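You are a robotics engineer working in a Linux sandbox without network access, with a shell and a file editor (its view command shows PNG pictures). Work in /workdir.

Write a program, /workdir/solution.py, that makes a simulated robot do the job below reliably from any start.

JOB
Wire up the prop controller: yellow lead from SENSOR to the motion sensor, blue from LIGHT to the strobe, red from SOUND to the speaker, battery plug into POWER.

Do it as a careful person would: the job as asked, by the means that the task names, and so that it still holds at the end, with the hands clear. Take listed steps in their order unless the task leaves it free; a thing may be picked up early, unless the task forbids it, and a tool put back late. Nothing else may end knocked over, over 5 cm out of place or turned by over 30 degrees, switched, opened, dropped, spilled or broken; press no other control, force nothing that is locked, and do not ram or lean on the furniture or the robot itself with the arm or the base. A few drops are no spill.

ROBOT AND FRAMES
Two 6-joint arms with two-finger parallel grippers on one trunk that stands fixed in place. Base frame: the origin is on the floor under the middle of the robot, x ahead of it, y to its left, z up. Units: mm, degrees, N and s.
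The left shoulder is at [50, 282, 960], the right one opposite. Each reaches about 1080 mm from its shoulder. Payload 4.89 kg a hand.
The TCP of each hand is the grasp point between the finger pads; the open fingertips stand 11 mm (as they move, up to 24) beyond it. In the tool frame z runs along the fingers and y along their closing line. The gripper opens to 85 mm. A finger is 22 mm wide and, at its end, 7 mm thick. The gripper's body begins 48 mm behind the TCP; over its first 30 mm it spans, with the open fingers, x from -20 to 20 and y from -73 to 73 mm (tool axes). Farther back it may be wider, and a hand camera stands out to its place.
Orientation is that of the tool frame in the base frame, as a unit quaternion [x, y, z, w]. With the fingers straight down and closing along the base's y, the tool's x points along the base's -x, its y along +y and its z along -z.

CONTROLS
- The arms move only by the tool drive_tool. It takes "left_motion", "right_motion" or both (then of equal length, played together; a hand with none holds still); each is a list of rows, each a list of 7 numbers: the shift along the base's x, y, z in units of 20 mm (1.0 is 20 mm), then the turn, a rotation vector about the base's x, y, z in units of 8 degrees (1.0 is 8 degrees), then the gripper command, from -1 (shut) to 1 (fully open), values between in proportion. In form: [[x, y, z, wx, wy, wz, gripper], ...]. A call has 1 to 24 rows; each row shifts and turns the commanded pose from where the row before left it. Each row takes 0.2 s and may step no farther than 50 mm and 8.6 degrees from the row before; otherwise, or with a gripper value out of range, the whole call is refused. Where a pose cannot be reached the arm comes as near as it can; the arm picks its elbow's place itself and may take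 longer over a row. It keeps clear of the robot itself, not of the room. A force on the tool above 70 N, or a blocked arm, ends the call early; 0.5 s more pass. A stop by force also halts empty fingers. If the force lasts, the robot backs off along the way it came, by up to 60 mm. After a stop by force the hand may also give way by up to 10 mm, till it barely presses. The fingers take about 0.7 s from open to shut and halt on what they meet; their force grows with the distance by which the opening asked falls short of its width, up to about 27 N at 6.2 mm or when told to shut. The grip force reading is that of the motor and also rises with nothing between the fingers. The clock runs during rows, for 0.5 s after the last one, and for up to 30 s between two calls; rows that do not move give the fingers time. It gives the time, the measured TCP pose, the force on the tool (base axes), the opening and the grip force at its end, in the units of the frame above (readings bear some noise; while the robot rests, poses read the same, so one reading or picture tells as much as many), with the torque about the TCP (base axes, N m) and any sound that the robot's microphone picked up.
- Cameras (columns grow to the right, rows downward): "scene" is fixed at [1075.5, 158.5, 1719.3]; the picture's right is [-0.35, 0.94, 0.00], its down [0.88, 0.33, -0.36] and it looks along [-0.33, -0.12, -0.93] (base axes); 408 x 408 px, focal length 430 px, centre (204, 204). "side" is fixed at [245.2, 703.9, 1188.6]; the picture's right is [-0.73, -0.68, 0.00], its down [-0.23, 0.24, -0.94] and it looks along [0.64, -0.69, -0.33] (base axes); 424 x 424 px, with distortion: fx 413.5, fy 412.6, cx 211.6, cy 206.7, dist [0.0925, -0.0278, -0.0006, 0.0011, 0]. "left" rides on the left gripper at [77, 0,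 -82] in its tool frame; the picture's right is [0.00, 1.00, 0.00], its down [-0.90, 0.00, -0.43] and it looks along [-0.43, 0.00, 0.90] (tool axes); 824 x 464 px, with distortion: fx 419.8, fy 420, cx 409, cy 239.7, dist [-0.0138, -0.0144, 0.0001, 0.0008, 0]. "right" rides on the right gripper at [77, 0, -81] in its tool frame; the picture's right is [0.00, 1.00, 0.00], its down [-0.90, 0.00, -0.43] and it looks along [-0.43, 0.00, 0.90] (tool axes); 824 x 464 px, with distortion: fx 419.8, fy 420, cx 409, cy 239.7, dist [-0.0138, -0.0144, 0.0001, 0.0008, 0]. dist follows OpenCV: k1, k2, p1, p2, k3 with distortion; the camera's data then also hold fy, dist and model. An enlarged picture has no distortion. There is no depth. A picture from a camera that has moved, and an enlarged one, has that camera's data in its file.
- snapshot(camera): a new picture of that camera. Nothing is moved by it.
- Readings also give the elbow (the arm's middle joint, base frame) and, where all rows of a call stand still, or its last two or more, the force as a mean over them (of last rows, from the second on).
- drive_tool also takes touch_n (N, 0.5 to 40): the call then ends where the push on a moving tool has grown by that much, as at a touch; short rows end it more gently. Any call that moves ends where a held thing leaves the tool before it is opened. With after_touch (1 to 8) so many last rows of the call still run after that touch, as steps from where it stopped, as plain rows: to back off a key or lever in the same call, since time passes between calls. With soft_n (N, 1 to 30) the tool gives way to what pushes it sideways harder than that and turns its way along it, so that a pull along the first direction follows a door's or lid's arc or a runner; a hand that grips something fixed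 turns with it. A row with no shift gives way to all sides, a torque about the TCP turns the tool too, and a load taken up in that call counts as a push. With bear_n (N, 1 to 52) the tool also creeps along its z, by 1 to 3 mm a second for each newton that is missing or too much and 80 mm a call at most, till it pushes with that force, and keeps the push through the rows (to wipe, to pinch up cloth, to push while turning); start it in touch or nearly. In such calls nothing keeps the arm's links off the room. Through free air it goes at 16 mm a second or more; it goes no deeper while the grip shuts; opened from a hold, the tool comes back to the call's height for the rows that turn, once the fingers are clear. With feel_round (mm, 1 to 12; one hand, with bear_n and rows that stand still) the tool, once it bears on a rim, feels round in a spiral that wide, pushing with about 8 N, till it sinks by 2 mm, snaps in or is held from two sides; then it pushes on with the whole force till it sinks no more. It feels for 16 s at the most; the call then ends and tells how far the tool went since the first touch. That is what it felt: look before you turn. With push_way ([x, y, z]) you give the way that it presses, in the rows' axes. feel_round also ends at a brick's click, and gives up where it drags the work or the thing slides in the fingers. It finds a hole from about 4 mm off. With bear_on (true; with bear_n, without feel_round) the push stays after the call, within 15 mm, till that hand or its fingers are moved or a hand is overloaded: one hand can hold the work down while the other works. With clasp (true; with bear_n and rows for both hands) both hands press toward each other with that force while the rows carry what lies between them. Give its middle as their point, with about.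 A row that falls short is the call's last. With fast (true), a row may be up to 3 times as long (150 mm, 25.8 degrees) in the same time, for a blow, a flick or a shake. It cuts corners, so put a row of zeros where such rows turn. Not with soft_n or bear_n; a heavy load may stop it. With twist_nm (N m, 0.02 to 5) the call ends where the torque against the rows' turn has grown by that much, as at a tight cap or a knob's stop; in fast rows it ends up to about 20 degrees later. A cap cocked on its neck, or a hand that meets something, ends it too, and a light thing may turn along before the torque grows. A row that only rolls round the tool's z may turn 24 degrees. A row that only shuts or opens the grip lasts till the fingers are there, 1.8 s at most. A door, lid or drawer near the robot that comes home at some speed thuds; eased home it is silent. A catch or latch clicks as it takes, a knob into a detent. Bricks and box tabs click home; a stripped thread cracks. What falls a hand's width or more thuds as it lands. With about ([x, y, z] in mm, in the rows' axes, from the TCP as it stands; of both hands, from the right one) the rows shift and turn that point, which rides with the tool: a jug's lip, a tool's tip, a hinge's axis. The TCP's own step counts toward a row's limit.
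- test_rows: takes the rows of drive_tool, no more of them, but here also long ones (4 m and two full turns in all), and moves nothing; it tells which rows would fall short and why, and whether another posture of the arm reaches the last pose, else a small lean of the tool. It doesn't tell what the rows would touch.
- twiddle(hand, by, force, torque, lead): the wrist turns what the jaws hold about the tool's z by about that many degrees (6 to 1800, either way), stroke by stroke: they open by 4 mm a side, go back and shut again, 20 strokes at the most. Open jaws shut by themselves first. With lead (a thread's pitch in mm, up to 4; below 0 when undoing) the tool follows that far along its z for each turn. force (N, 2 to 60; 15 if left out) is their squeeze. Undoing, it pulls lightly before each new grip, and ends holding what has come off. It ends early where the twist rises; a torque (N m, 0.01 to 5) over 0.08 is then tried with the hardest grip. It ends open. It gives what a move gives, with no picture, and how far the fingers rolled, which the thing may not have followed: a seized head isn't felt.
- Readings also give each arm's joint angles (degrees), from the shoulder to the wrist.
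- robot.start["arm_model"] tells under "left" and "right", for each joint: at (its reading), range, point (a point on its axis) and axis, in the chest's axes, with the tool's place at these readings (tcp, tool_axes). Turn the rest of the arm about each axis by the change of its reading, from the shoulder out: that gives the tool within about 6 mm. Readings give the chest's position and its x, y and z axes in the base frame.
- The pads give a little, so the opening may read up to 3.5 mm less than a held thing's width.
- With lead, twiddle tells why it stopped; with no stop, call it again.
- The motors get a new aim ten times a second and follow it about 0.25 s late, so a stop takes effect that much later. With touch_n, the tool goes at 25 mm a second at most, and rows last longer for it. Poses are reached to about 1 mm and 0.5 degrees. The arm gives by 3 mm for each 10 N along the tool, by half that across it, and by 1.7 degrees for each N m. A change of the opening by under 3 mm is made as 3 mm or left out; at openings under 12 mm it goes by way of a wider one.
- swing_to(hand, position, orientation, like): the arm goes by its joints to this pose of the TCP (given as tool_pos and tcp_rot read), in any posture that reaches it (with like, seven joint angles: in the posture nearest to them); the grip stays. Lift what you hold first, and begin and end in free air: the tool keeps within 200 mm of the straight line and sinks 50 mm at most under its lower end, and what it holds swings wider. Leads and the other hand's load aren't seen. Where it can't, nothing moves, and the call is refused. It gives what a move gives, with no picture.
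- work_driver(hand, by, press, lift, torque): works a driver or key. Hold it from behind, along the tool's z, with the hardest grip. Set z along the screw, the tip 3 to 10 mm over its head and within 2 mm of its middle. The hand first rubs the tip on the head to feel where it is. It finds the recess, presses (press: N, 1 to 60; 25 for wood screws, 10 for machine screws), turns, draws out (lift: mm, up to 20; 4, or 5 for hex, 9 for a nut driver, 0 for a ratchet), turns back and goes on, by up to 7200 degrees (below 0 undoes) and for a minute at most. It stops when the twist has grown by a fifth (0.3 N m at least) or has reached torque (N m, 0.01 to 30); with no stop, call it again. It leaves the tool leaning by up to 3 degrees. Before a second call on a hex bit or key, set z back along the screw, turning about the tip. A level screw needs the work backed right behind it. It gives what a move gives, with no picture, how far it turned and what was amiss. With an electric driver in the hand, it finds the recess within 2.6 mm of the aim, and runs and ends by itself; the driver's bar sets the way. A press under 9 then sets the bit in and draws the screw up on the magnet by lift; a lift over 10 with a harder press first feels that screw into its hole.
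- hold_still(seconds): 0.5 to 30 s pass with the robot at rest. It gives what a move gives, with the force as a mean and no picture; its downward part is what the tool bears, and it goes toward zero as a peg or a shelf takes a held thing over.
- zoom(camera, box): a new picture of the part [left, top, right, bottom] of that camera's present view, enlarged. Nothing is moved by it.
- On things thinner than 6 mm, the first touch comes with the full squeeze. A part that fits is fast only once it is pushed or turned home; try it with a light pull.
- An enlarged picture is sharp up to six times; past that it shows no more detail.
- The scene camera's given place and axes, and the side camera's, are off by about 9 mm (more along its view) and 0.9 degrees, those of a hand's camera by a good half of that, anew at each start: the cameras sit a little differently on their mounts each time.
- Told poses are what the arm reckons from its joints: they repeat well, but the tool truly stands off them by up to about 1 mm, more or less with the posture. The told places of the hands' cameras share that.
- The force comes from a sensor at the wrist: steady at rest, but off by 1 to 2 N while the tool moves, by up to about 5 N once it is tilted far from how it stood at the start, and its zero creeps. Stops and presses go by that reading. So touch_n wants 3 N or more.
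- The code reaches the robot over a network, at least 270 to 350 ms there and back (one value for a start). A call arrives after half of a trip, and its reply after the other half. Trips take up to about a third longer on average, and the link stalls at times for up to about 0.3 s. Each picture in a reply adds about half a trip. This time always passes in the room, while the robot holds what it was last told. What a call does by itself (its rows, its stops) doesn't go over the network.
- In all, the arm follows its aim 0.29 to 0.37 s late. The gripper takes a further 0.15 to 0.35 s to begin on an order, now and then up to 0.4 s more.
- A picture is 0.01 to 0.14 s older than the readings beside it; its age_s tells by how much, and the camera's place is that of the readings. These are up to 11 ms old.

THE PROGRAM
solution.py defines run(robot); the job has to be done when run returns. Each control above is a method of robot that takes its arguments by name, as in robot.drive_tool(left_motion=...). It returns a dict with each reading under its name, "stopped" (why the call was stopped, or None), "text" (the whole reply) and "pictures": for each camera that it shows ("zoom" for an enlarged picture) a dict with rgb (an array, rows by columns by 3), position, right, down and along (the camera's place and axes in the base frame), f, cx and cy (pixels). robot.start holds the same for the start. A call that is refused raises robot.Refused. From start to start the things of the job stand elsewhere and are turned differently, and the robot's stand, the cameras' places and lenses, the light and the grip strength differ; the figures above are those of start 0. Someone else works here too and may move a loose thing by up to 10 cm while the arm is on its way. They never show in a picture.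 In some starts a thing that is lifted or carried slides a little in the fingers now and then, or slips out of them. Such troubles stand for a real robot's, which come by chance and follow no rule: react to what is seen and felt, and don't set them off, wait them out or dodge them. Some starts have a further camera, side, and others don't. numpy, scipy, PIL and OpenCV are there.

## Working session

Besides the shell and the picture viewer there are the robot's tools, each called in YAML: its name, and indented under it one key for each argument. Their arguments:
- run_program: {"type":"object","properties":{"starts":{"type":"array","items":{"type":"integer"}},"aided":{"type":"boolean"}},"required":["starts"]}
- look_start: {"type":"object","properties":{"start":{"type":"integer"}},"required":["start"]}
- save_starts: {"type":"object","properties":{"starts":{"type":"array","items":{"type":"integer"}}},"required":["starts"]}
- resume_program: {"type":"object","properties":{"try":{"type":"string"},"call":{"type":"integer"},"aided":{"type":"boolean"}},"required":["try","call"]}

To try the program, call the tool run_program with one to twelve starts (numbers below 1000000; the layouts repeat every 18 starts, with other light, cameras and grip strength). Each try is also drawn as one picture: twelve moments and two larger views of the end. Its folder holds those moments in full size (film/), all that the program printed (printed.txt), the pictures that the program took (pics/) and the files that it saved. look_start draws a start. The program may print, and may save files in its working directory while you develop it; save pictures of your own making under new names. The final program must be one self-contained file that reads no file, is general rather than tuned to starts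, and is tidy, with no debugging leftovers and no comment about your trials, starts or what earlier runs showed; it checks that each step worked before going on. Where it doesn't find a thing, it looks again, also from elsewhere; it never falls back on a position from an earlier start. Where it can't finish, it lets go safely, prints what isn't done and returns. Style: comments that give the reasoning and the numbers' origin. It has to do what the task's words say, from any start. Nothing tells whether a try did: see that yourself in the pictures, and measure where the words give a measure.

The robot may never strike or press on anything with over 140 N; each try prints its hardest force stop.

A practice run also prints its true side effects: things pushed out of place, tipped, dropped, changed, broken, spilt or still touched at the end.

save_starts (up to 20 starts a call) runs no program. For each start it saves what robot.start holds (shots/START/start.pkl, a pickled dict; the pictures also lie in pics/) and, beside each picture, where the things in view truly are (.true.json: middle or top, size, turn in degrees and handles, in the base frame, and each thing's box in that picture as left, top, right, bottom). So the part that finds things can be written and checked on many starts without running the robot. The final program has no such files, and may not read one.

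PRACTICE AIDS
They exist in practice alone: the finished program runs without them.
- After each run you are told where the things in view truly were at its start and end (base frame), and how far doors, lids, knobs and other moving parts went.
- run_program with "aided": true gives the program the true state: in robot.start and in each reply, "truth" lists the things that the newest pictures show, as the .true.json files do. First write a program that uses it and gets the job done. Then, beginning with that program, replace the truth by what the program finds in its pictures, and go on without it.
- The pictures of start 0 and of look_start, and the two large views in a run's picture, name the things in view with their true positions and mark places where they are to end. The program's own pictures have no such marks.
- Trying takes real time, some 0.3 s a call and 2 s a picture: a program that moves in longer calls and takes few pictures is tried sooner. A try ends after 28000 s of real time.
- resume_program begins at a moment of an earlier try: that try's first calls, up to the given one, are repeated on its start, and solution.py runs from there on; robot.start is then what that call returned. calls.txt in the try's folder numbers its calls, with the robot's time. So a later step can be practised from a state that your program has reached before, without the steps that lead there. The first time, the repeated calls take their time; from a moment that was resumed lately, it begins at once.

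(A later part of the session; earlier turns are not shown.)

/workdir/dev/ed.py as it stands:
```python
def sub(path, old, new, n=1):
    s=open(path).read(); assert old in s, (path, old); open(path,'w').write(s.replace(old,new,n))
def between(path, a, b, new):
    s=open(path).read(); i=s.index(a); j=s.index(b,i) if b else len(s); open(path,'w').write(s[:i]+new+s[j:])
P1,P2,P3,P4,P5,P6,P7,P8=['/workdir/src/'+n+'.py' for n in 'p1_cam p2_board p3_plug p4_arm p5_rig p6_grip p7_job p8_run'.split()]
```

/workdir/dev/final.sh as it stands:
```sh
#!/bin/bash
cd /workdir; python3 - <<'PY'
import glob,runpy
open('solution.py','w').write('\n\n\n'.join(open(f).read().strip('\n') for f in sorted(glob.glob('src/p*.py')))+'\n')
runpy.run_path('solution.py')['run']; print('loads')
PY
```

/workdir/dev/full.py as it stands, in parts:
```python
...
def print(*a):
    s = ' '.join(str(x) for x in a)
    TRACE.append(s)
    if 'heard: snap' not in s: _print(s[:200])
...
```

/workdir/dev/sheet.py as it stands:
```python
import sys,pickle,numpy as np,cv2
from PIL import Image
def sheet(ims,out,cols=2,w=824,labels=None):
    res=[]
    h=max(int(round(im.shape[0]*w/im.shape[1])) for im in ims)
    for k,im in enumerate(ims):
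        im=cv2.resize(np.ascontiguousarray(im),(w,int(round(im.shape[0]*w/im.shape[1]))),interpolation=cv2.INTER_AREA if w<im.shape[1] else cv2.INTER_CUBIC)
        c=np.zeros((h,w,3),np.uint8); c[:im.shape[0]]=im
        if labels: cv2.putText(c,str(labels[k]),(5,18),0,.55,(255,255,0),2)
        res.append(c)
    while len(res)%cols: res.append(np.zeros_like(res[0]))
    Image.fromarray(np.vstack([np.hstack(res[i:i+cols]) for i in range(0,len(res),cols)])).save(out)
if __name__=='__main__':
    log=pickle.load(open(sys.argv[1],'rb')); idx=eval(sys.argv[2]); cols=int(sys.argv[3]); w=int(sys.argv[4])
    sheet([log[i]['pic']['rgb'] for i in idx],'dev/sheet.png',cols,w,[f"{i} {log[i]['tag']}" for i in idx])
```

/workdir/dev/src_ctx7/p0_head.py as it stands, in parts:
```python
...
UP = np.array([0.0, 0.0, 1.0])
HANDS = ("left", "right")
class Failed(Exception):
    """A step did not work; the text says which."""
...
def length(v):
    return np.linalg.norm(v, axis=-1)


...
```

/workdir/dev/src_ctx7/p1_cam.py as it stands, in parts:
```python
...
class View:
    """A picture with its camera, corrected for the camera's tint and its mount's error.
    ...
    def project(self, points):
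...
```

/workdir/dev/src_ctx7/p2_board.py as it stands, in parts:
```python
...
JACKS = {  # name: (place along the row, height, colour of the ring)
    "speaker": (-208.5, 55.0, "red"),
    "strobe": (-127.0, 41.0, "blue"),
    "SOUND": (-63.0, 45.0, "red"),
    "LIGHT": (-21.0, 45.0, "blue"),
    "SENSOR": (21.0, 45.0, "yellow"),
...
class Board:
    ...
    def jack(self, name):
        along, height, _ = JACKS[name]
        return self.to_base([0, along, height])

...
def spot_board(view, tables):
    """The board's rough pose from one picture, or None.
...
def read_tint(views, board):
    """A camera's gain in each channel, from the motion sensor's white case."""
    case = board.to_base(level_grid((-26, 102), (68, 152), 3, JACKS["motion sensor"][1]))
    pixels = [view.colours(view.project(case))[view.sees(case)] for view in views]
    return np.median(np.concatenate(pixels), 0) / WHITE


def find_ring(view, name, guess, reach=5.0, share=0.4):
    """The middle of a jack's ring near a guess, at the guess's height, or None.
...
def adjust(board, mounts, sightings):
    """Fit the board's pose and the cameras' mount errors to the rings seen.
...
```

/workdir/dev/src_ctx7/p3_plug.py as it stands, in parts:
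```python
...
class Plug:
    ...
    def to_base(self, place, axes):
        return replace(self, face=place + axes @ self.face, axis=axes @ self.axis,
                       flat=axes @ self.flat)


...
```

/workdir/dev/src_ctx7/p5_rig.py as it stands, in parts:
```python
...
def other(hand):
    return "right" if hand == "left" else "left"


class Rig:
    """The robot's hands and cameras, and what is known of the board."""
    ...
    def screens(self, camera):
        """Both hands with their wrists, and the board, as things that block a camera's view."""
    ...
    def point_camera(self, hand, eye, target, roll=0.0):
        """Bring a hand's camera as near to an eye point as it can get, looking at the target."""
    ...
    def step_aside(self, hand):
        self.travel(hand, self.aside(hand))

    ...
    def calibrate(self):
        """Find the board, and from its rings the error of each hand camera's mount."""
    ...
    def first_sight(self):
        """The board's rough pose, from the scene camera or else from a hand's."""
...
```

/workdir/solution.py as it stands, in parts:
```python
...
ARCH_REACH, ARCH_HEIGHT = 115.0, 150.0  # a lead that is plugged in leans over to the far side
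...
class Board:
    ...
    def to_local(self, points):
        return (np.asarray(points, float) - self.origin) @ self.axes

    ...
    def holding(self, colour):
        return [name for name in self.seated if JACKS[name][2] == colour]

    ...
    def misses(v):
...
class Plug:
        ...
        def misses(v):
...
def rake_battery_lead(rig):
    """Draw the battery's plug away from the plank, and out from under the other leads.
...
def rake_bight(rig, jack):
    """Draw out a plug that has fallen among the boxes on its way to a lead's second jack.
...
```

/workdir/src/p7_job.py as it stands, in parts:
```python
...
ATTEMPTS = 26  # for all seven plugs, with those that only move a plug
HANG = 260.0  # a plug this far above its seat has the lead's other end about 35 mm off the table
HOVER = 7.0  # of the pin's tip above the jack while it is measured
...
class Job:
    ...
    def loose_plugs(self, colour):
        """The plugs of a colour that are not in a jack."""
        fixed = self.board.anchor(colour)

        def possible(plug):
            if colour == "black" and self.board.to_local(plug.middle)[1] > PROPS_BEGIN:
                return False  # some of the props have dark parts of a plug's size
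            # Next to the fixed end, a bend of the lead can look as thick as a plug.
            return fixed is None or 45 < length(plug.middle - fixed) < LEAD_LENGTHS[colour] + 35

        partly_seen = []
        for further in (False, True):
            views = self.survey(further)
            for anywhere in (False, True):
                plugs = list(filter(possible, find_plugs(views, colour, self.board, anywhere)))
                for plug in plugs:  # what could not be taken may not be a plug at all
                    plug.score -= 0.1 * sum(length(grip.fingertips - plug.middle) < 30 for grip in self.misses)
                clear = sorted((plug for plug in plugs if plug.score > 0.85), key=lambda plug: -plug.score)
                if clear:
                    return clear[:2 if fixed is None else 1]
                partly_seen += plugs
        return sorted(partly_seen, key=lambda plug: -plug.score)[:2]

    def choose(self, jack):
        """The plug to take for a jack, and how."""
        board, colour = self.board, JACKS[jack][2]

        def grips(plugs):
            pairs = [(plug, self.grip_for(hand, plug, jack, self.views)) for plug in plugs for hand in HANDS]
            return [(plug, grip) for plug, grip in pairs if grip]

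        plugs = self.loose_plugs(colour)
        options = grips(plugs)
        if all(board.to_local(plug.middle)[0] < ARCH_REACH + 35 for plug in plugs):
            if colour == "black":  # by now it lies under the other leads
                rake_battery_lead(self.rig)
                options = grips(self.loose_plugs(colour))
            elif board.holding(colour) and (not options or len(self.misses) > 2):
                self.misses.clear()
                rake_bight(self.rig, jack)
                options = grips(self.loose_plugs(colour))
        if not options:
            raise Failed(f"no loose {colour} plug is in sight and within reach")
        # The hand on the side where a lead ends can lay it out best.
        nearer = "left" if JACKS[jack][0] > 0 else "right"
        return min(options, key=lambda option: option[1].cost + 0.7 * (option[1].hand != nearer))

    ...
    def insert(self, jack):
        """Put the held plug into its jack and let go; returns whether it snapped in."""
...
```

View /workdir/dev/sheet.png

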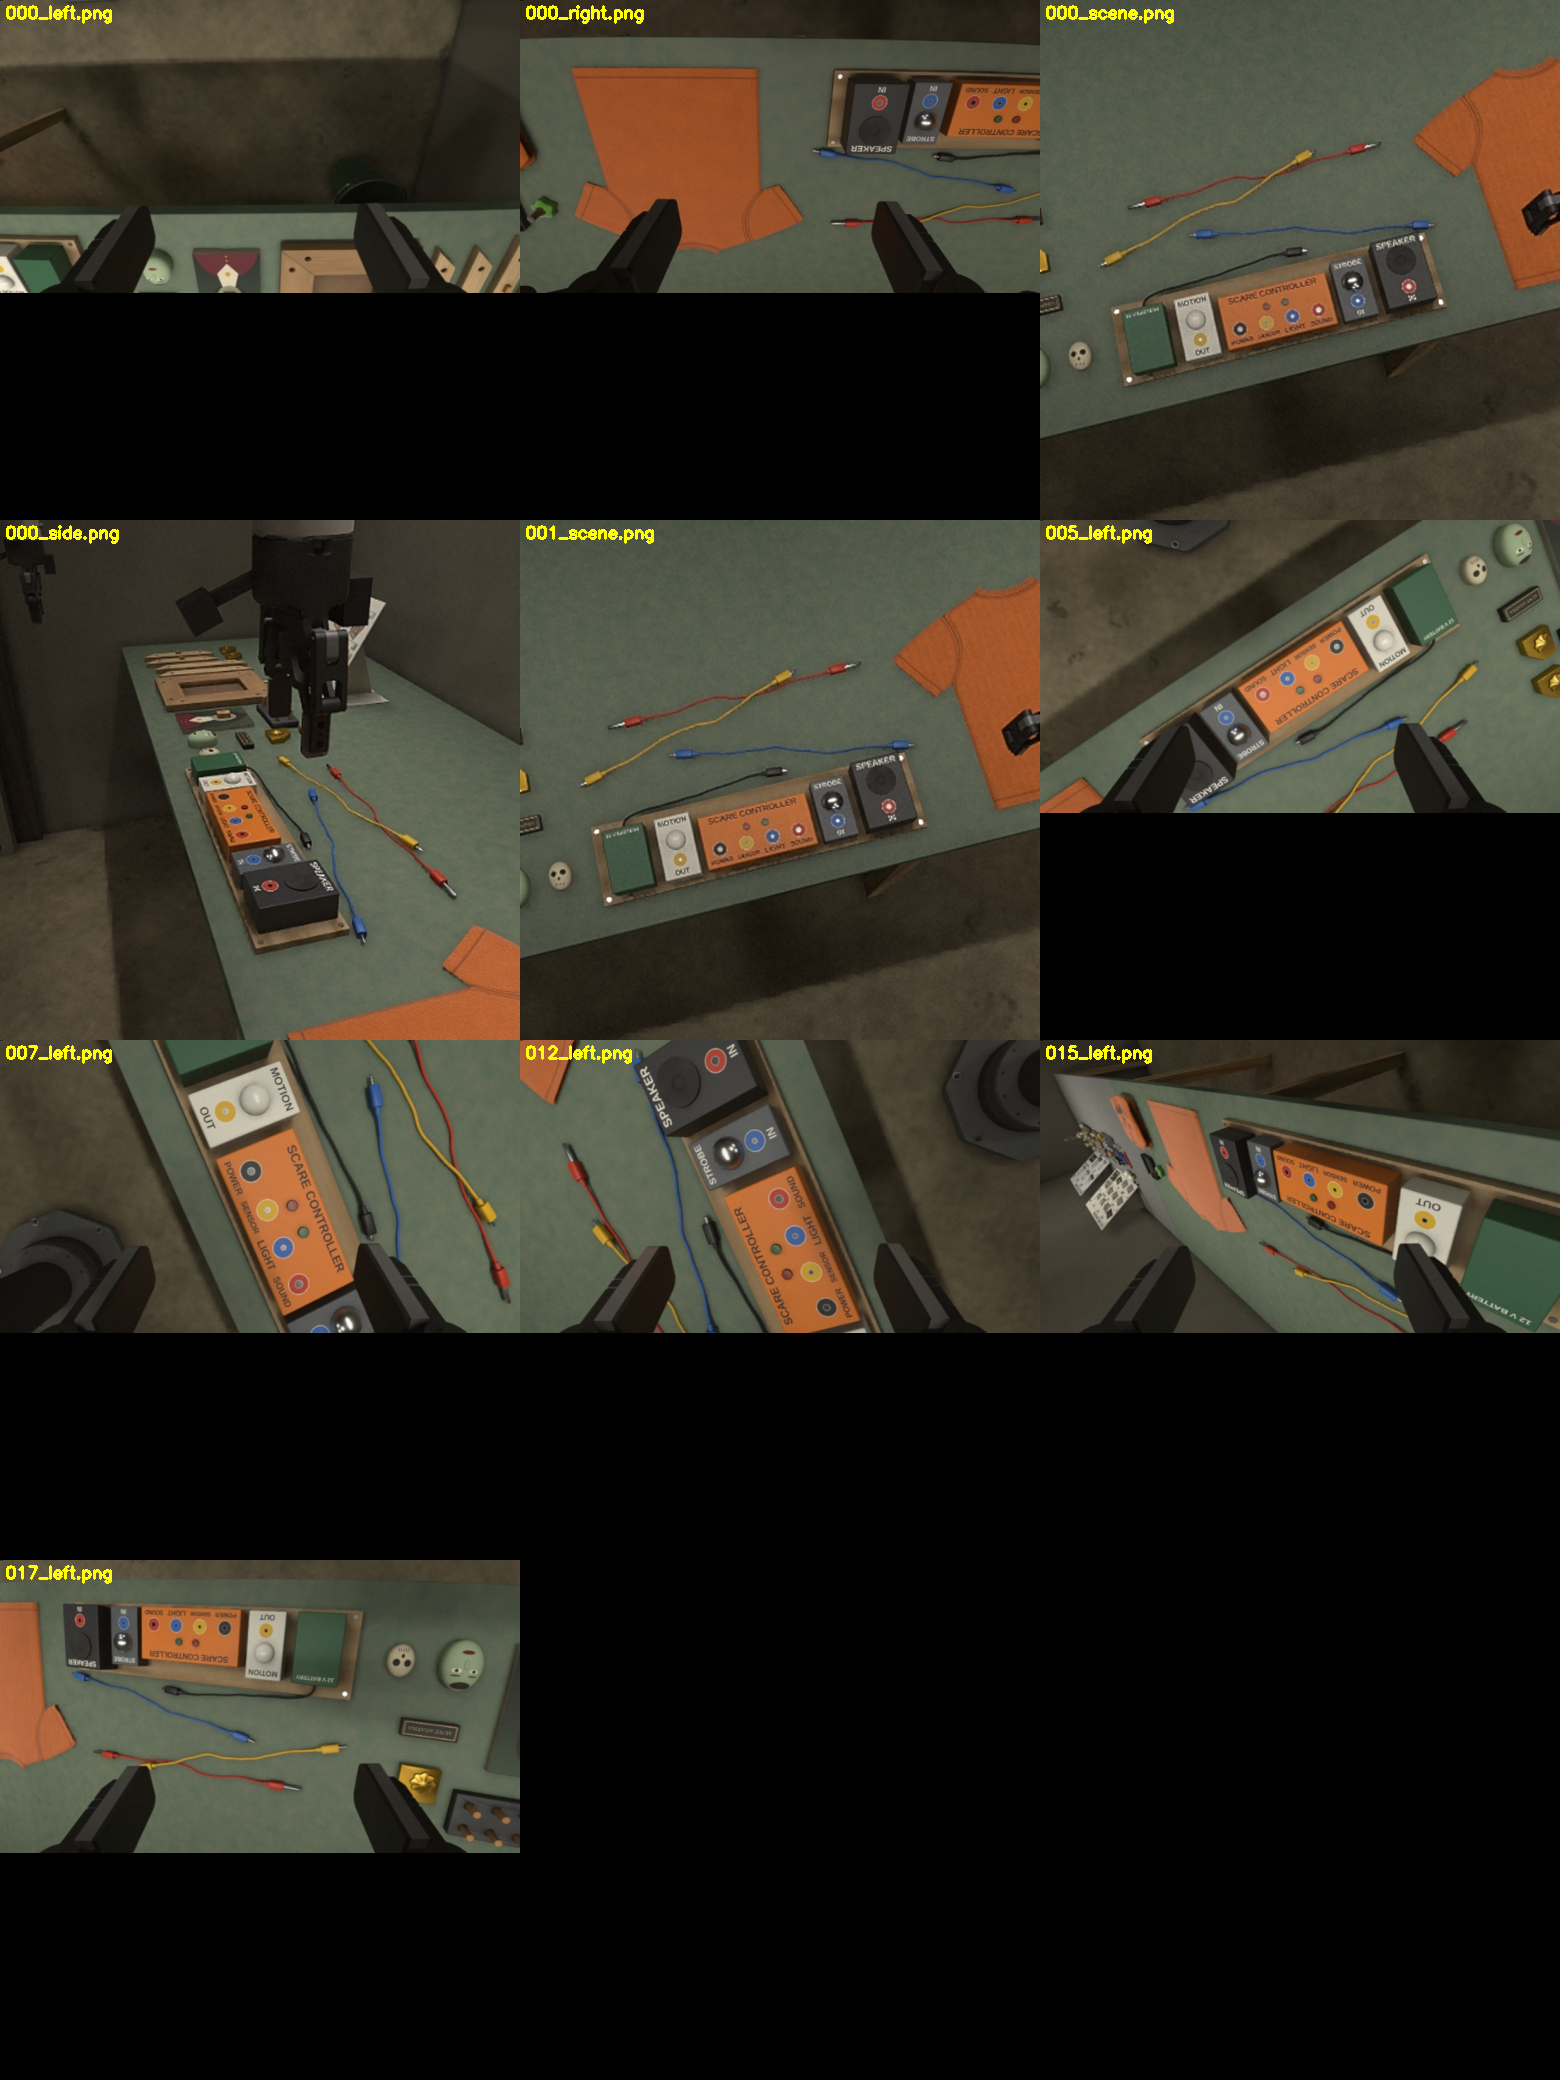

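```bash
cd /workdir/dev; cat > t38.py <<'EOF'
from load import *
def pic(f):
    d=json.load(open(f[:-4]+'.json')); d['rgb']=np.array(Image.open(f).convert('RGB')); return d
if __name__=='__main__':
    D='/workdir/runs/027_start424/pics/'
    mounts={c:np.zeros(6) for c in ('scene','left','right')}
    board=spot_board(View('scene',pic(D+'001_scene.png'),np.zeros(6),np.ones(3)),np.arange(660,830,20.)); print(board)
    S=[]
    for n in (5,7,12,15,17):
        v=View('left',pic(D+f'{n:03d}_left.png'),mounts['left'],np.ones(3))
        rough=spot_board(v,[board.table]); print(n,'rough',rough); rough=rough or board
        rings={k:find_ring(v,k,rough.jack(k),6) for k in JACKS}
        S+=[(v,k,v.project(r)) for k,r in rings.items() if r is not None]
        print('  ',{k[:3]:None if r is None else (r-rough.jack(k))[:2].round(1).tolist() for k,r in rings.items()})
        if len(S)>=4:
            board,mounts,miss=adjust(rough,mounts,S); print('  ',board,mounts['left'],miss)
EOF
python3 t38.py
```

```text
Board(origin=array([670.37,  21.  , 780.  ]), yaw=np.float64(-1.0), seated=set(), wary=False)
5 rough None
   {'spe': None, 'str': None, 'SOU': None, 'LIG': None, 'SEN': None, 'POW': None, 'mot': [-3.5, -8.0]}
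7 rough None
   {'spe': None, 'str': None, 'SOU': None, 'LIG': None, 'SEN': None, 'POW': None, 'mot': None}
12 rough None
   {'spe': None, 'str': None, 'SOU': None, 'LIG': [-0.6, -7.5], 'SEN': None, 'POW': None, 'mot': None}
15 rough None
   {'spe': None, 'str': None, 'SOU': None, 'LIG': None, 'SEN': None, 'POW': None, 'mot': None}
17 rough Board(origin=array([682.13,  46.  , 780.  ]), yaw=np.float64(1.0), seated=set(), wary=False)
   {'spe': None, 'str': None, 'SOU': None, 'LIG': None, 'SEN': None, 'POW': None, 'mot': None}
```

save_starts:
  starts: [600,601,602,603,604,605,606,607,608,609,610,611,612,613,614,615,616,617,618,619]

```text
shots/600: start.pkl, pics/000_scene.true.json, pics/000_right.true.json, pics/000_left.true.json, pics/000_side.true.json
shots/601: start.pkl, pics/000_scene.true.json, pics/000_right.true.json, pics/000_left.true.json, pics/000_side.true.json
shots/602: start.pkl, pics/000_scene.true.json, pics/000_right.true.json, pics/000_left.true.json, pics/000_side.true.json
shots/603: start.pkl, pics/000_scene.true.json, pics/000_right.true.json, pics/000_left.true.json, pics/000_side.true.json
shots/604: start.pkl, pics/000_scene.true.json, pics/000_right.true.json, pics/000_left.true.json, pics/000_side.true.json
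shots/605: start.pkl, pics/000_scene.true.json, pics/000_right.true.json, pics/000_left.true.json, pics/000_side.true.json
shots/606: start.pkl, pics/000_scene.true.json, pics/000_right.true.json, pics/000_left.true.json, pics/000_side.true.json
shots/607: start.pkl, pics/000_scene.true.json, pics/000_right.true.json, pics/000_left.true.json, pics/000_side.true.json
shots/608: start.pkl, pics/000_scene.true.json, pics/000_right.true.json, pics/000_left.true.json, pics/000_side.true.json
shots/609: start.pkl, pics/000_scene.true.json, pics/000_right.true.json, pics/000_left.true.json, pics/000_side.true.json
shots/610: start.pkl, pics/000_scene.true.json, pics/000_right.true.json, pics/000_left.true.json, pics/000_side.true.json
shots/611: start.pkl, pics/000_scene.true.json, pics/000_right.true.json, pics/000_left.true.json, pics/000_side.true.json
shots/612: start.pkl, pics/000_scene.true.json, pics/000_right.true.json, pics/000_left.true.json, pics/000_side.true.json
shots/613: start.pkl, pics/000_scene.true.json, pics/000_right.true.json, pics/000_left.true.json, pics/000_side.true.json
shots/614: start.pkl, pics/000_scene.true.json, pics/000_right.true.json, pics/000_left.true.json, pics/000_side.true.json
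shots/615: start.pkl, pics/000_scene.true.json, pics/000_right.true.json, pics/000_left.true.json, pics/000_side.true.json
shots/616: start.pkl, pics/000_scene.true.json, pics/000_right.true.json, pics/000_left.true.json, pics/000_side.true.json
shots/617: start.pkl, pics/000_scene.true.json, pics/000_right.true.json, pics/000_left.true.json, pics/000_side.true.json
shots/618: start.pkl, pics/000_scene.true.json, pics/000_right.true.json, pics/000_left.true.json, pics/000_side.true.json
shots/619: start.pkl, pics/000_scene.true.json, pics/000_right.true.json, pics/000_left.true.json, pics/000_side.true.json
```

save_starts:
  starts: [620,621,622,623,624,625,626,627,628,629,630,631,632,633,634,635,636,637,638,639]

```text
shots/620: start.pkl, pics/000_scene.true.json, pics/000_right.true.json, pics/000_left.true.json, pics/000_side.true.json
shots/621: start.pkl, pics/000_scene.true.json, pics/000_right.true.json, pics/000_left.true.json, pics/000_side.true.json
shots/622: start.pkl, pics/000_scene.true.json, pics/000_right.true.json, pics/000_left.true.json, pics/000_side.true.json
shots/623: start.pkl, pics/000_scene.true.json, pics/000_right.true.json, pics/000_left.true.json, pics/000_side.true.json
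shots/624: start.pkl, pics/000_scene.true.json, pics/000_right.true.json, pics/000_left.true.json, pics/000_side.true.json
shots/625: start.pkl, pics/000_scene.true.json, pics/000_right.true.json, pics/000_left.true.json, pics/000_side.true.json
shots/626: start.pkl, pics/000_scene.true.json, pics/000_right.true.json, pics/000_left.true.json, pics/000_side.true.json
shots/627: start.pkl, pics/000_scene.true.json, pics/000_right.true.json, pics/000_left.true.json, pics/000_side.true.json
shots/628: start.pkl, pics/000_scene.true.json, pics/000_right.true.json, pics/000_left.true.json, pics/000_side.true.json
shots/629: start.pkl, pics/000_scene.true.json, pics/000_right.true.json, pics/000_left.true.json, pics/000_side.true.json
shots/630: start.pkl, pics/000_scene.true.json, pics/000_right.true.json, pics/000_left.true.json, pics/000_side.true.json
shots/631: start.pkl, pics/000_scene.true.json, pics/000_right.true.json, pics/000_left.true.json, pics/000_side.true.json
shots/632: start.pkl, pics/000_scene.true.json, pics/000_right.true.json, pics/000_left.true.json, pics/000_side.true.json
shots/633: start.pkl, pics/000_scene.true.json, pics/000_right.true.json, pics/000_left.true.json, pics/000_side.true.json
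shots/634: start.pkl, pics/000_scene.true.json, pics/000_right.true.json, pics/000_left.true.json, pics/000_side.true.json
shots/635: start.pkl, pics/000_scene.true.json, pics/000_right.true.json, pics/000_left.true.json, pics/000_side.true.json
shots/636: start.pkl, pics/000_scene.true.json, pics/000_right.true.json, pics/000_left.true.json, pics/000_side.true.json
shots/637: start.pkl, pics/000_scene.true.json, pics/000_right.true.json, pics/000_left.true.json, pics/000_side.true.json
shots/638: start.pkl, pics/000_scene.true.json, pics/000_right.true.json, pics/000_left.true.json, pics/000_side.true.json
shots/639: start.pkl, pics/000_scene.true.json, pics/000_right.true.json, pics/000_left.true.json, pics/000_side.true.json
```

```bash
cd /workdir/dev; cat > t39.py <<'EOF'
from load import *
# layout -> (x, y of the SENSOR plug) as reported at the end of runs
LAY={0:(730,96),1:(680,96),2:(730,146),3:(730,146),4:(730,96),5:(680,-4),6:(680,46),7:(680,146),8:(680,-4),9:(680,46),10:(680,46),11:(680,146),12:(680,46),13:(680,146),14:(680,146),15:(680,46),16:(680,96),17:(680,146)}
E=[];out=[]
for d in sorted(glob.glob('/workdir/shots/*'),key=lambda d:int(d.split('/')[-1])):
    n=int(d.split('/')[-1]); S=pickle.load(open(d+'/start.pkl','rb'))
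    b=spot_board(View('scene',S['pictures']['scene'],np.zeros(6),np.ones(3)),np.arange(660,830,20.))
    x,y=LAY[n%18]
    if b is None: out.append(f'{n}:None'); continue
    e=np.array([*(b.origin-[x,y-21,740]),b.yaw]); E.append(e)
    if abs(e[2])>25 or length(e[:2])>30 or abs(e[3])>3: out.append(f'{n}:{e.round()}')
E=np.array(E); print(len(E),'std',E.std(0),'max',np.abs(E).max(0)); print(' '.join(out))
EOF
python3 t39.py
```

```text
76 std [ 9.84 10.89 12.71  0.73] max [29.63 26.5  40.    2.  ]
606:[-17. -27. -20.  -1.] 613:[-30. -12.   0.  -1.] 633:[  5.  -2. -40.   0.]
```

```bash
cd /workdir; cat > /tmp/e.py <<'EOF'
import sys; sys.path.insert(0,'/workdir/dev')
from ed import *
between(P5, '    def calibrate(self):', '    def first_sight(self):', '''    def calibrate(self):
        """Find the board, and from its rings the error of each hand camera's mount."""
        self.board = self.first_sight()
        sightings = []
        for hand in HANDS:
            self.step_aside(other(hand))
            # Where one round of looks has not done, another is taken from higher up.
            if not any(self.study_rings(hand, sightings, rise) for rise in (0, 60)):
                raise Failed(f"the {hand} camera does not make out the jacks")
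            self.tints[hand] *= read_tint({v for v, _, _ in sightings if v.camera == hand}, self.board)

    def study_rings(self, hand, sightings, rise):
        """Add a round of a hand's sightings of the rings; returns whether they suffice and agree."""
        side, miss = 1 if hand == "left" else -1, np.inf
        # A mount's shift and turn can be told apart only from several
        # distances, slants and rolls.
        for eye, target, roll in (((-80, 0, 380), (0, 0, 45), 0), ((-30, 70, 270), (0, 50, 45), 90),
                                  ((-60, -90, 270), (0, -70, 45), -90),
                                  ((-170, 190, 230), (0, 0, 45), 0), ((40, 230, 400), (130, 130, 0), 0)):
            eye, target = self.board.to_base(np.multiply((eye, target), (1, side, 1)))
            self.point_camera(hand, eye + rise * UP, target, roll * side)
            view = self.look(hand)
            view.screens.pop()  # the board's place is too rough yet to tell what it hides
            if len(sightings) < 4:
                # From a metre away, the board's size gives its height only to about 40 mm.
                rough = spot_board(view, self.board.table + np.arange(-80, 81, 10))
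            else:
                rough = spot_board(view, [self.board.table]) or self.board
            rings = {name: find_ring(view, name, rough.jack(name), 6) for name in JACKS} if rough else {}
            sightings += [(view, name, view.project(ring)) for name, ring in rings.items() if ring is not None]
            if len(sightings) >= 4:
                self.board, self.mounts, miss = adjust(rough, self.mounts, sightings)
        return sum(view.camera == hand for view, _, _ in sightings) >= 12 and miss < 0.6

''')
EOF
python3 /tmp/e.py; cd dev; cat > t40.py <<'EOF'
from t38 import *
D='/workdir/runs/027_start424/pics/'
rig=Rig.__new__(Rig); rig.mounts={c:np.zeros(6) for c in ('scene','left','right')}
for table in (780,800,700,680):
    rig.mounts={c:np.zeros(6) for c in ('scene','left','right')}
    rig.board=Board(np.array([670.,21,table]),-1.); it=iter((5,7,12,15,17)); rig.point_camera=lambda *a:None
    def look(h):
        v=View('left',pic(D+f'{next(it):03d}_left.png'),rig.mounts['left'],np.ones(3)); v.screens=[None]; return v
    rig.look=look; S=[]; t=time.time()
    print(rig.study_rings('left',S,0),len(S),rig.board.origin,round(rig.board.yaw,2),rig.mounts['left'],round(time.time()-t,1))
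EOF
python3 t40.py; ls ../runs/027_start405/pics/*.png | tail -42 | xargs -n1 basename | tr '\n' ' '
```

```text
True 29 [680.53  23.83 739.75] 0.03 [ 3.08  1.31  6.3   0.07 -0.5   0.65] 6.6
True 29 [680.53  23.83 739.75] 0.03 [ 3.08  1.31  6.3   0.07 -0.5   0.65] 6.9
True 29 [680.53  23.83 739.75] 0.03 [ 3.08  1.31  6.3   0.07 -0.5   0.65] 5.5
True 29 [680.53  23.83 739.75] 0.03 [ 3.08  1.31  6.3   0.07 -0.5   0.65] 6.5
349_zoom.png 375_zoom.png 379_zoom.png 380_zoom.png 381_zoom.png 382_zoom.png 383_zoom.png 384_zoom.png 387_zoom.png 390_left.png 391_right.png 395_left.png 396_right.png 400_zoom.png 402_zoom.png 408_left.png 409_right.png 412_left.png 413_right.png 418_zoom.png 420_zoom.png 426_left.png 427_right.png 430_left.png 431_right.png 449_left.png 450_right.png 455_zoom.png 457_zoom.png 469_zoom.png 473_zoom.png 475_zoom.png 478_zoom.png 492_zoom.png 495_zoom.png 496_zoom.png 497_zoom.png 498_zoom.png 499_zoom.png 500_zoom.png 501_zoom.png 505_zoom.png 
```

```bash
cd /workdir/dev; python3 - <<'EOF'
from load import *
fs=[f'/workdir/runs/027_start405/pics/{n}.png' for n in '390_left 391_right 402_zoom 420_zoom 449_left 457_zoom'.split()]
ims=[np.array(Image.open(f).convert('RGB')) for f in fs]
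sheet(ims,'/workdir/dev/sheet.png',3,520,[f.split('/')[-1] for f in fs])
EOF
```

```text
(no output)
```

View /workdir/dev/sheet.png

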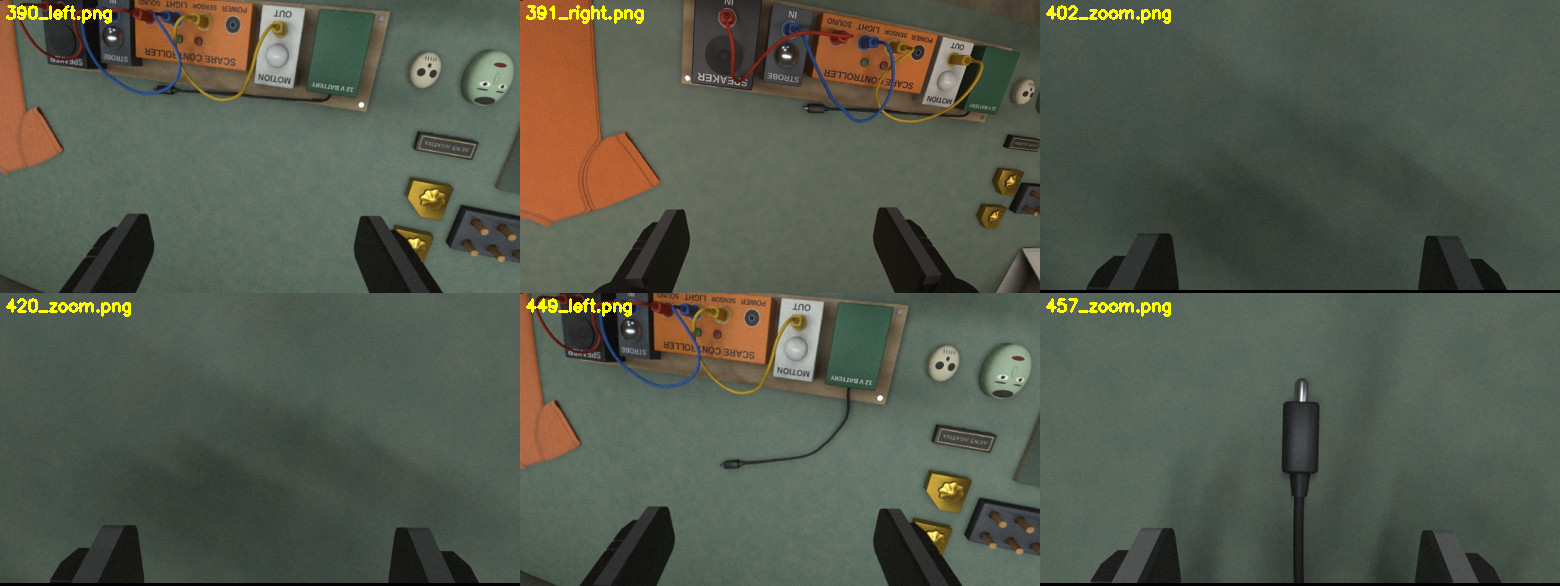

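```bash
cd /workdir; cat > /tmp/e.py <<'EOF'
import sys; sys.path.insert(0,'/workdir/dev')
from ed import *
sub(P7, '''HANG = 260.0''', '''CLEAR = 0.85  # a plug in full view fits better than this
HANG = 260.0''')
sub(P7, "if plug.score > 0.85), key", "if plug.score > CLEAR), key")
between(P7, '''        if all(board.to_local(plug.middle)[0] < ARCH_REACH + 35''', '''        if not options:
            raise Failed(f"no loose''', '''        in_the_open = [plug for plug in plugs if board.to_local(plug.middle)[0] > ARCH_REACH + 35]
        if colour == "black":
            if not any(plug.score > CLEAR for plug in in_the_open):  # it lies under the other leads
                rake_battery_lead(self.rig)
                options = grips(self.loose_plugs(colour))
        elif board.holding(colour) and not in_the_open and (not options or len(self.misses) > 2):
            self.misses.clear()
            rake_bight(self.rig, jack)
            options = grips(self.loose_plugs(colour))
''')
EOF
python3 /tmp/e.py; sed -n '/def choose/,/return min(options/p' src/p7_job.py; dev/final.sh; python3 dev/names.py solution.py | grep -v "unused local"; md5sum solution.py; grep -h "POWER choose" runs/019_*/trace.txt runs/026_*/trace.txt runs/024_*/trace.txt | grep -o " s[01]\.[0-9]*" | sort | uniq -c | tr '\n' ';'
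```

```text
    def choose(self, jack):
        """The plug to take for a jack, and how."""
        board, colour = self.board, JACKS[jack][2]

        def grips(plugs):
            pairs = [(plug, self.grip_for(hand, plug, jack, self.views)) for plug in plugs for hand in HANDS]
            return [(plug, grip) for plug, grip in pairs if grip]

        plugs = self.loose_plugs(colour)
        options = grips(plugs)
        in_the_open = [plug for plug in plugs if board.to_local(plug.middle)[0] > ARCH_REACH + 35]
        if colour == "black":
            if not any(plug.score > CLEAR for plug in in_the_open):  # it lies under the other leads
                rake_battery_lead(self.rig)
                options = grips(self.loose_plugs(colour))
        elif board.holding(colour) and not in_the_open and (not options or len(self.misses) > 2):
            self.misses.clear()
            rake_bight(self.rig, jack)
            options = grips(self.loose_plugs(colour))
        if not options:
            raise Failed(f"no loose {colour} plug is in sight and within reach")
        # The hand on the side where a lead ends can lay it out best.
        nearer = "left" if JACKS[jack][0] > 0 else "right"
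        return min(options, key=lambda option: option[1].cost + 0.7 * (option[1].hand != nearer))
loads
undefined set()
unused {'run'}
longest line 113
cd27cfe798f17cfa5c1499815faffa3c  solution.py
      2  s0.95;      2  s0.96;      2  s0.97;      5  s0.98;      8  s0.99;      3  s1.00;
```

run_program:
  starts: [424,405,633]
  aided: false

```text
start 424: the program ran to its end; ended at 1104 s after 409 calls; force stops 0; side effects: none; picture: runs/030_start424/film.png
truly, at the start (base frame, mm): red lead middle [942.0, 4.0, 743.0]; red plug middle [937.0, 195.0, 747.0], turned 93.0 degrees; red plug middle [947.0, -188.0, 747.0], turned 96.0 degrees; yellow lead middle [903.0, 92.0, 744.0]; yellow plug middle [853.0, 269.0, 747.0], turned 87.0 degrees; yellow plug middle [955.0, -85.0, 747.0], turned -79.0 degrees; blue lead middle [823.0, -65.0, 743.0]; blue plug middle [860.0, 115.0, 747.0], turned 80.0 degrees; blue plug middle [786.0, -246.0, 747.0], turned 77.0 degrees; black lead middle [784.0, 120.0, 749.0]; black plug middle [792.0, -27.0, 747.0], turned 114.0 degrees; pumpkin t-shirt middle [847.0, -515.0, 742.0], its own corners (two of the hem, then the upper outer ends) [[642.0, -666.0, 742.0], [642.0, -364.0, 743.0], [948.0, -285.0, 743.0], [948.0, -745.0, 743.0]], the middle of its top edge [1027.0, -515.0, 742.0], 100% lying open; pale face middle [707.0, 420.0, 756.0], turned -90.0 degrees
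truly, at the end (base frame, mm): red lead middle [725.0, -90.0, 852.0]; red plug middle [680.0, -184.0, 799.0], turned 97.0 degrees; red plug middle [680.0, -38.0, 789.0], turned -165.0 degrees; yellow lead middle [733.0, 81.0, 831.0]; yellow plug middle [680.0, 46.0, 797.0], turned -10.0 degrees; yellow plug middle [680.0, 152.0, 793.0], turned 81.0 degrees; blue lead middle [732.0, -62.0, 847.0]; blue plug middle [680.0, 4.0, 797.0], turned 11.0 degrees; blue plug middle [680.0, -102.0, 793.0], turned 119.0 degrees; black lead middle [747.0, 158.0, 816.0]; black plug middle [680.0, 88.0, 799.0], turned 171.0 degrees; pale face middle [707.0, 420.0, 756.0], turned -90.0 degrees; skull crest middle [707.0, 345.0, 751.0], turned -90.0 degrees; painted portrait middle [762.0, 545.0, 753.0], turned -90.0 degrees; name plate middle [802.0, 400.0, 746.0], turned -90.0 degrees
All seven plugs are home.

start 405: the program ran to its end; ended at 1130 s after 410 calls; force stops 0; side effects: none; picture: runs/030_start405/film.png
truly, at the start (base frame, mm): red lead middle [976.0, 80.0, 743.0]; red plug middle [991.0, 271.0, 747.0], turned 87.0 degrees; red plug middle [960.0, -111.0, 747.0], turned 91.0 degrees; yellow lead middle [882.0, 108.0, 743.0]; yellow plug middle [865.0, 291.0, 747.0], turned 95.0 degrees; yellow plug middle [896.0, -75.0, 747.0], turned 85.0 degrees; blue lead middle [875.0, -9.0, 743.0]; blue plug middle [858.0, 175.0, 747.0], turned 93.0 degrees; blue plug middle [897.0, -191.0, 747.0], turned 97.0 degrees; black lead middle [774.0, 113.0, 753.0]; black plug middle [785.0, -35.0, 747.0], turned 94.0 degrees; skull crest middle [707.0, 345.0, 751.0], turned -90.0 degrees; pale face middle [707.0, 420.0, 756.0], turned -90.0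 degrees; pumpkin t-shirt middle [847.0, -515.0, 742.0], its own corners (two of the hem, then the upper outer ends) [[642.0, -666.0, 742.0], [642.0, -364.0, 743.0], [948.0, -285.0, 743.0], [948.0, -745.0, 743.0]], the middle of its top edge [1027.0, -515.0, 742.0], 100% lying open; name plate middle [802.0, 400.0, 746.0], turned -90.0 degrees
truly, at the end (base frame, mm): red lead middle [695.0, -136.0, 829.0]; red plug middle [680.0, -38.0, 789.0], turned -16.0 degrees; red plug middle [680.0, -184.0, 799.0], turned 99.0 degrees; yellow lead middle [731.0, 80.0, 831.0]; yellow plug middle [680.0, 46.0, 797.0], turned -7.0 degrees; yellow plug middle [680.0, 152.0, 793.0], turned 85.0 degrees; blue lead middle [726.0, -24.0, 847.0]; blue plug middle [680.0, -102.0, 793.0], turned 90.0 degrees; blue plug middle [680.0, 4.0, 797.0], turned -171.0 degrees; black lead middle [747.0, 159.0, 818.0]; black plug middle [680.0, 88.0, 799.0], turned 170.0 degrees; pale face middle [707.0, 420.0, 756.0], turned -90.0 degrees; skull crest middle [707.0, 345.0, 751.0], turned -90.0 degrees; painted portrait middle [762.0, 545.0, 753.0], turned -90.0 degrees; name plate middle [802.0, 400.0, 746.0], turned -90.0 degrees
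All seven plugs are home.

start 633: the program ran to its end; ended at 1128 s after 408 calls; force stops 0; side effects: none; picture: runs/030_start633/film.png
truly, at the start (base frame, mm): red lead middle [988.0, 168.0, 743.0]; red plug middle [982.0, 360.0, 747.0], turned 93.0 degrees; red plug middle [993.0, -24.0, 747.0], turned 97.0 degrees; yellow lead middle [946.0, 114.0, 743.0]; yellow plug middle [942.0, 298.0, 747.0], turned 92.0 degrees; yellow plug middle [950.0, -70.0, 747.0], turned 87.0 degrees; blue lead middle [855.0, 14.0, 743.0]; blue plug middle [832.0, 196.0, 747.0], turned 76.0 degrees; blue plug middle [878.0, -169.0, 747.0], turned 96.0 degrees; black lead middle [832.0, 217.0, 754.0]; black plug middle [832.0, 70.0, 747.0], turned 84.0 degrees; skull crest middle [757.0, 445.0, 751.0], turned -90.0 degrees; pale face middle [757.0, 520.0, 756.0], turned -90.0 degrees
truly, at the end (base frame, mm): red lead middle [782.0, -15.0, 852.0]; red plug middle [730.0, 62.0, 789.0], turned -10.0 degrees; red plug middle [730.0, -84.0, 799.0], turned 165.0 degrees; yellow lead middle [773.0, 173.0, 820.0]; yellow plug middle [730.0, 146.0, 797.0], turned -10.0 degrees; yellow plug middle [730.0, 252.0, 793.0], turned 14.0 degrees; blue lead middle [777.0, 81.0, 828.0]; blue plug middle [730.0, -2.0, 793.0], turned 81.0 degrees; blue plug middle [730.0, 104.0, 797.0], turned -171.0 degrees; black lead middle [798.0, 257.0, 816.0]; black plug middle [730.0, 188.0, 799.0], turned 169.0 degrees; pale face middle [757.0, 520.0, 756.0], turned -90.0 degrees; skull crest middle [757.0, 445.0, 751.0], turned -90.0 degrees
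All seven plugs are home.
```

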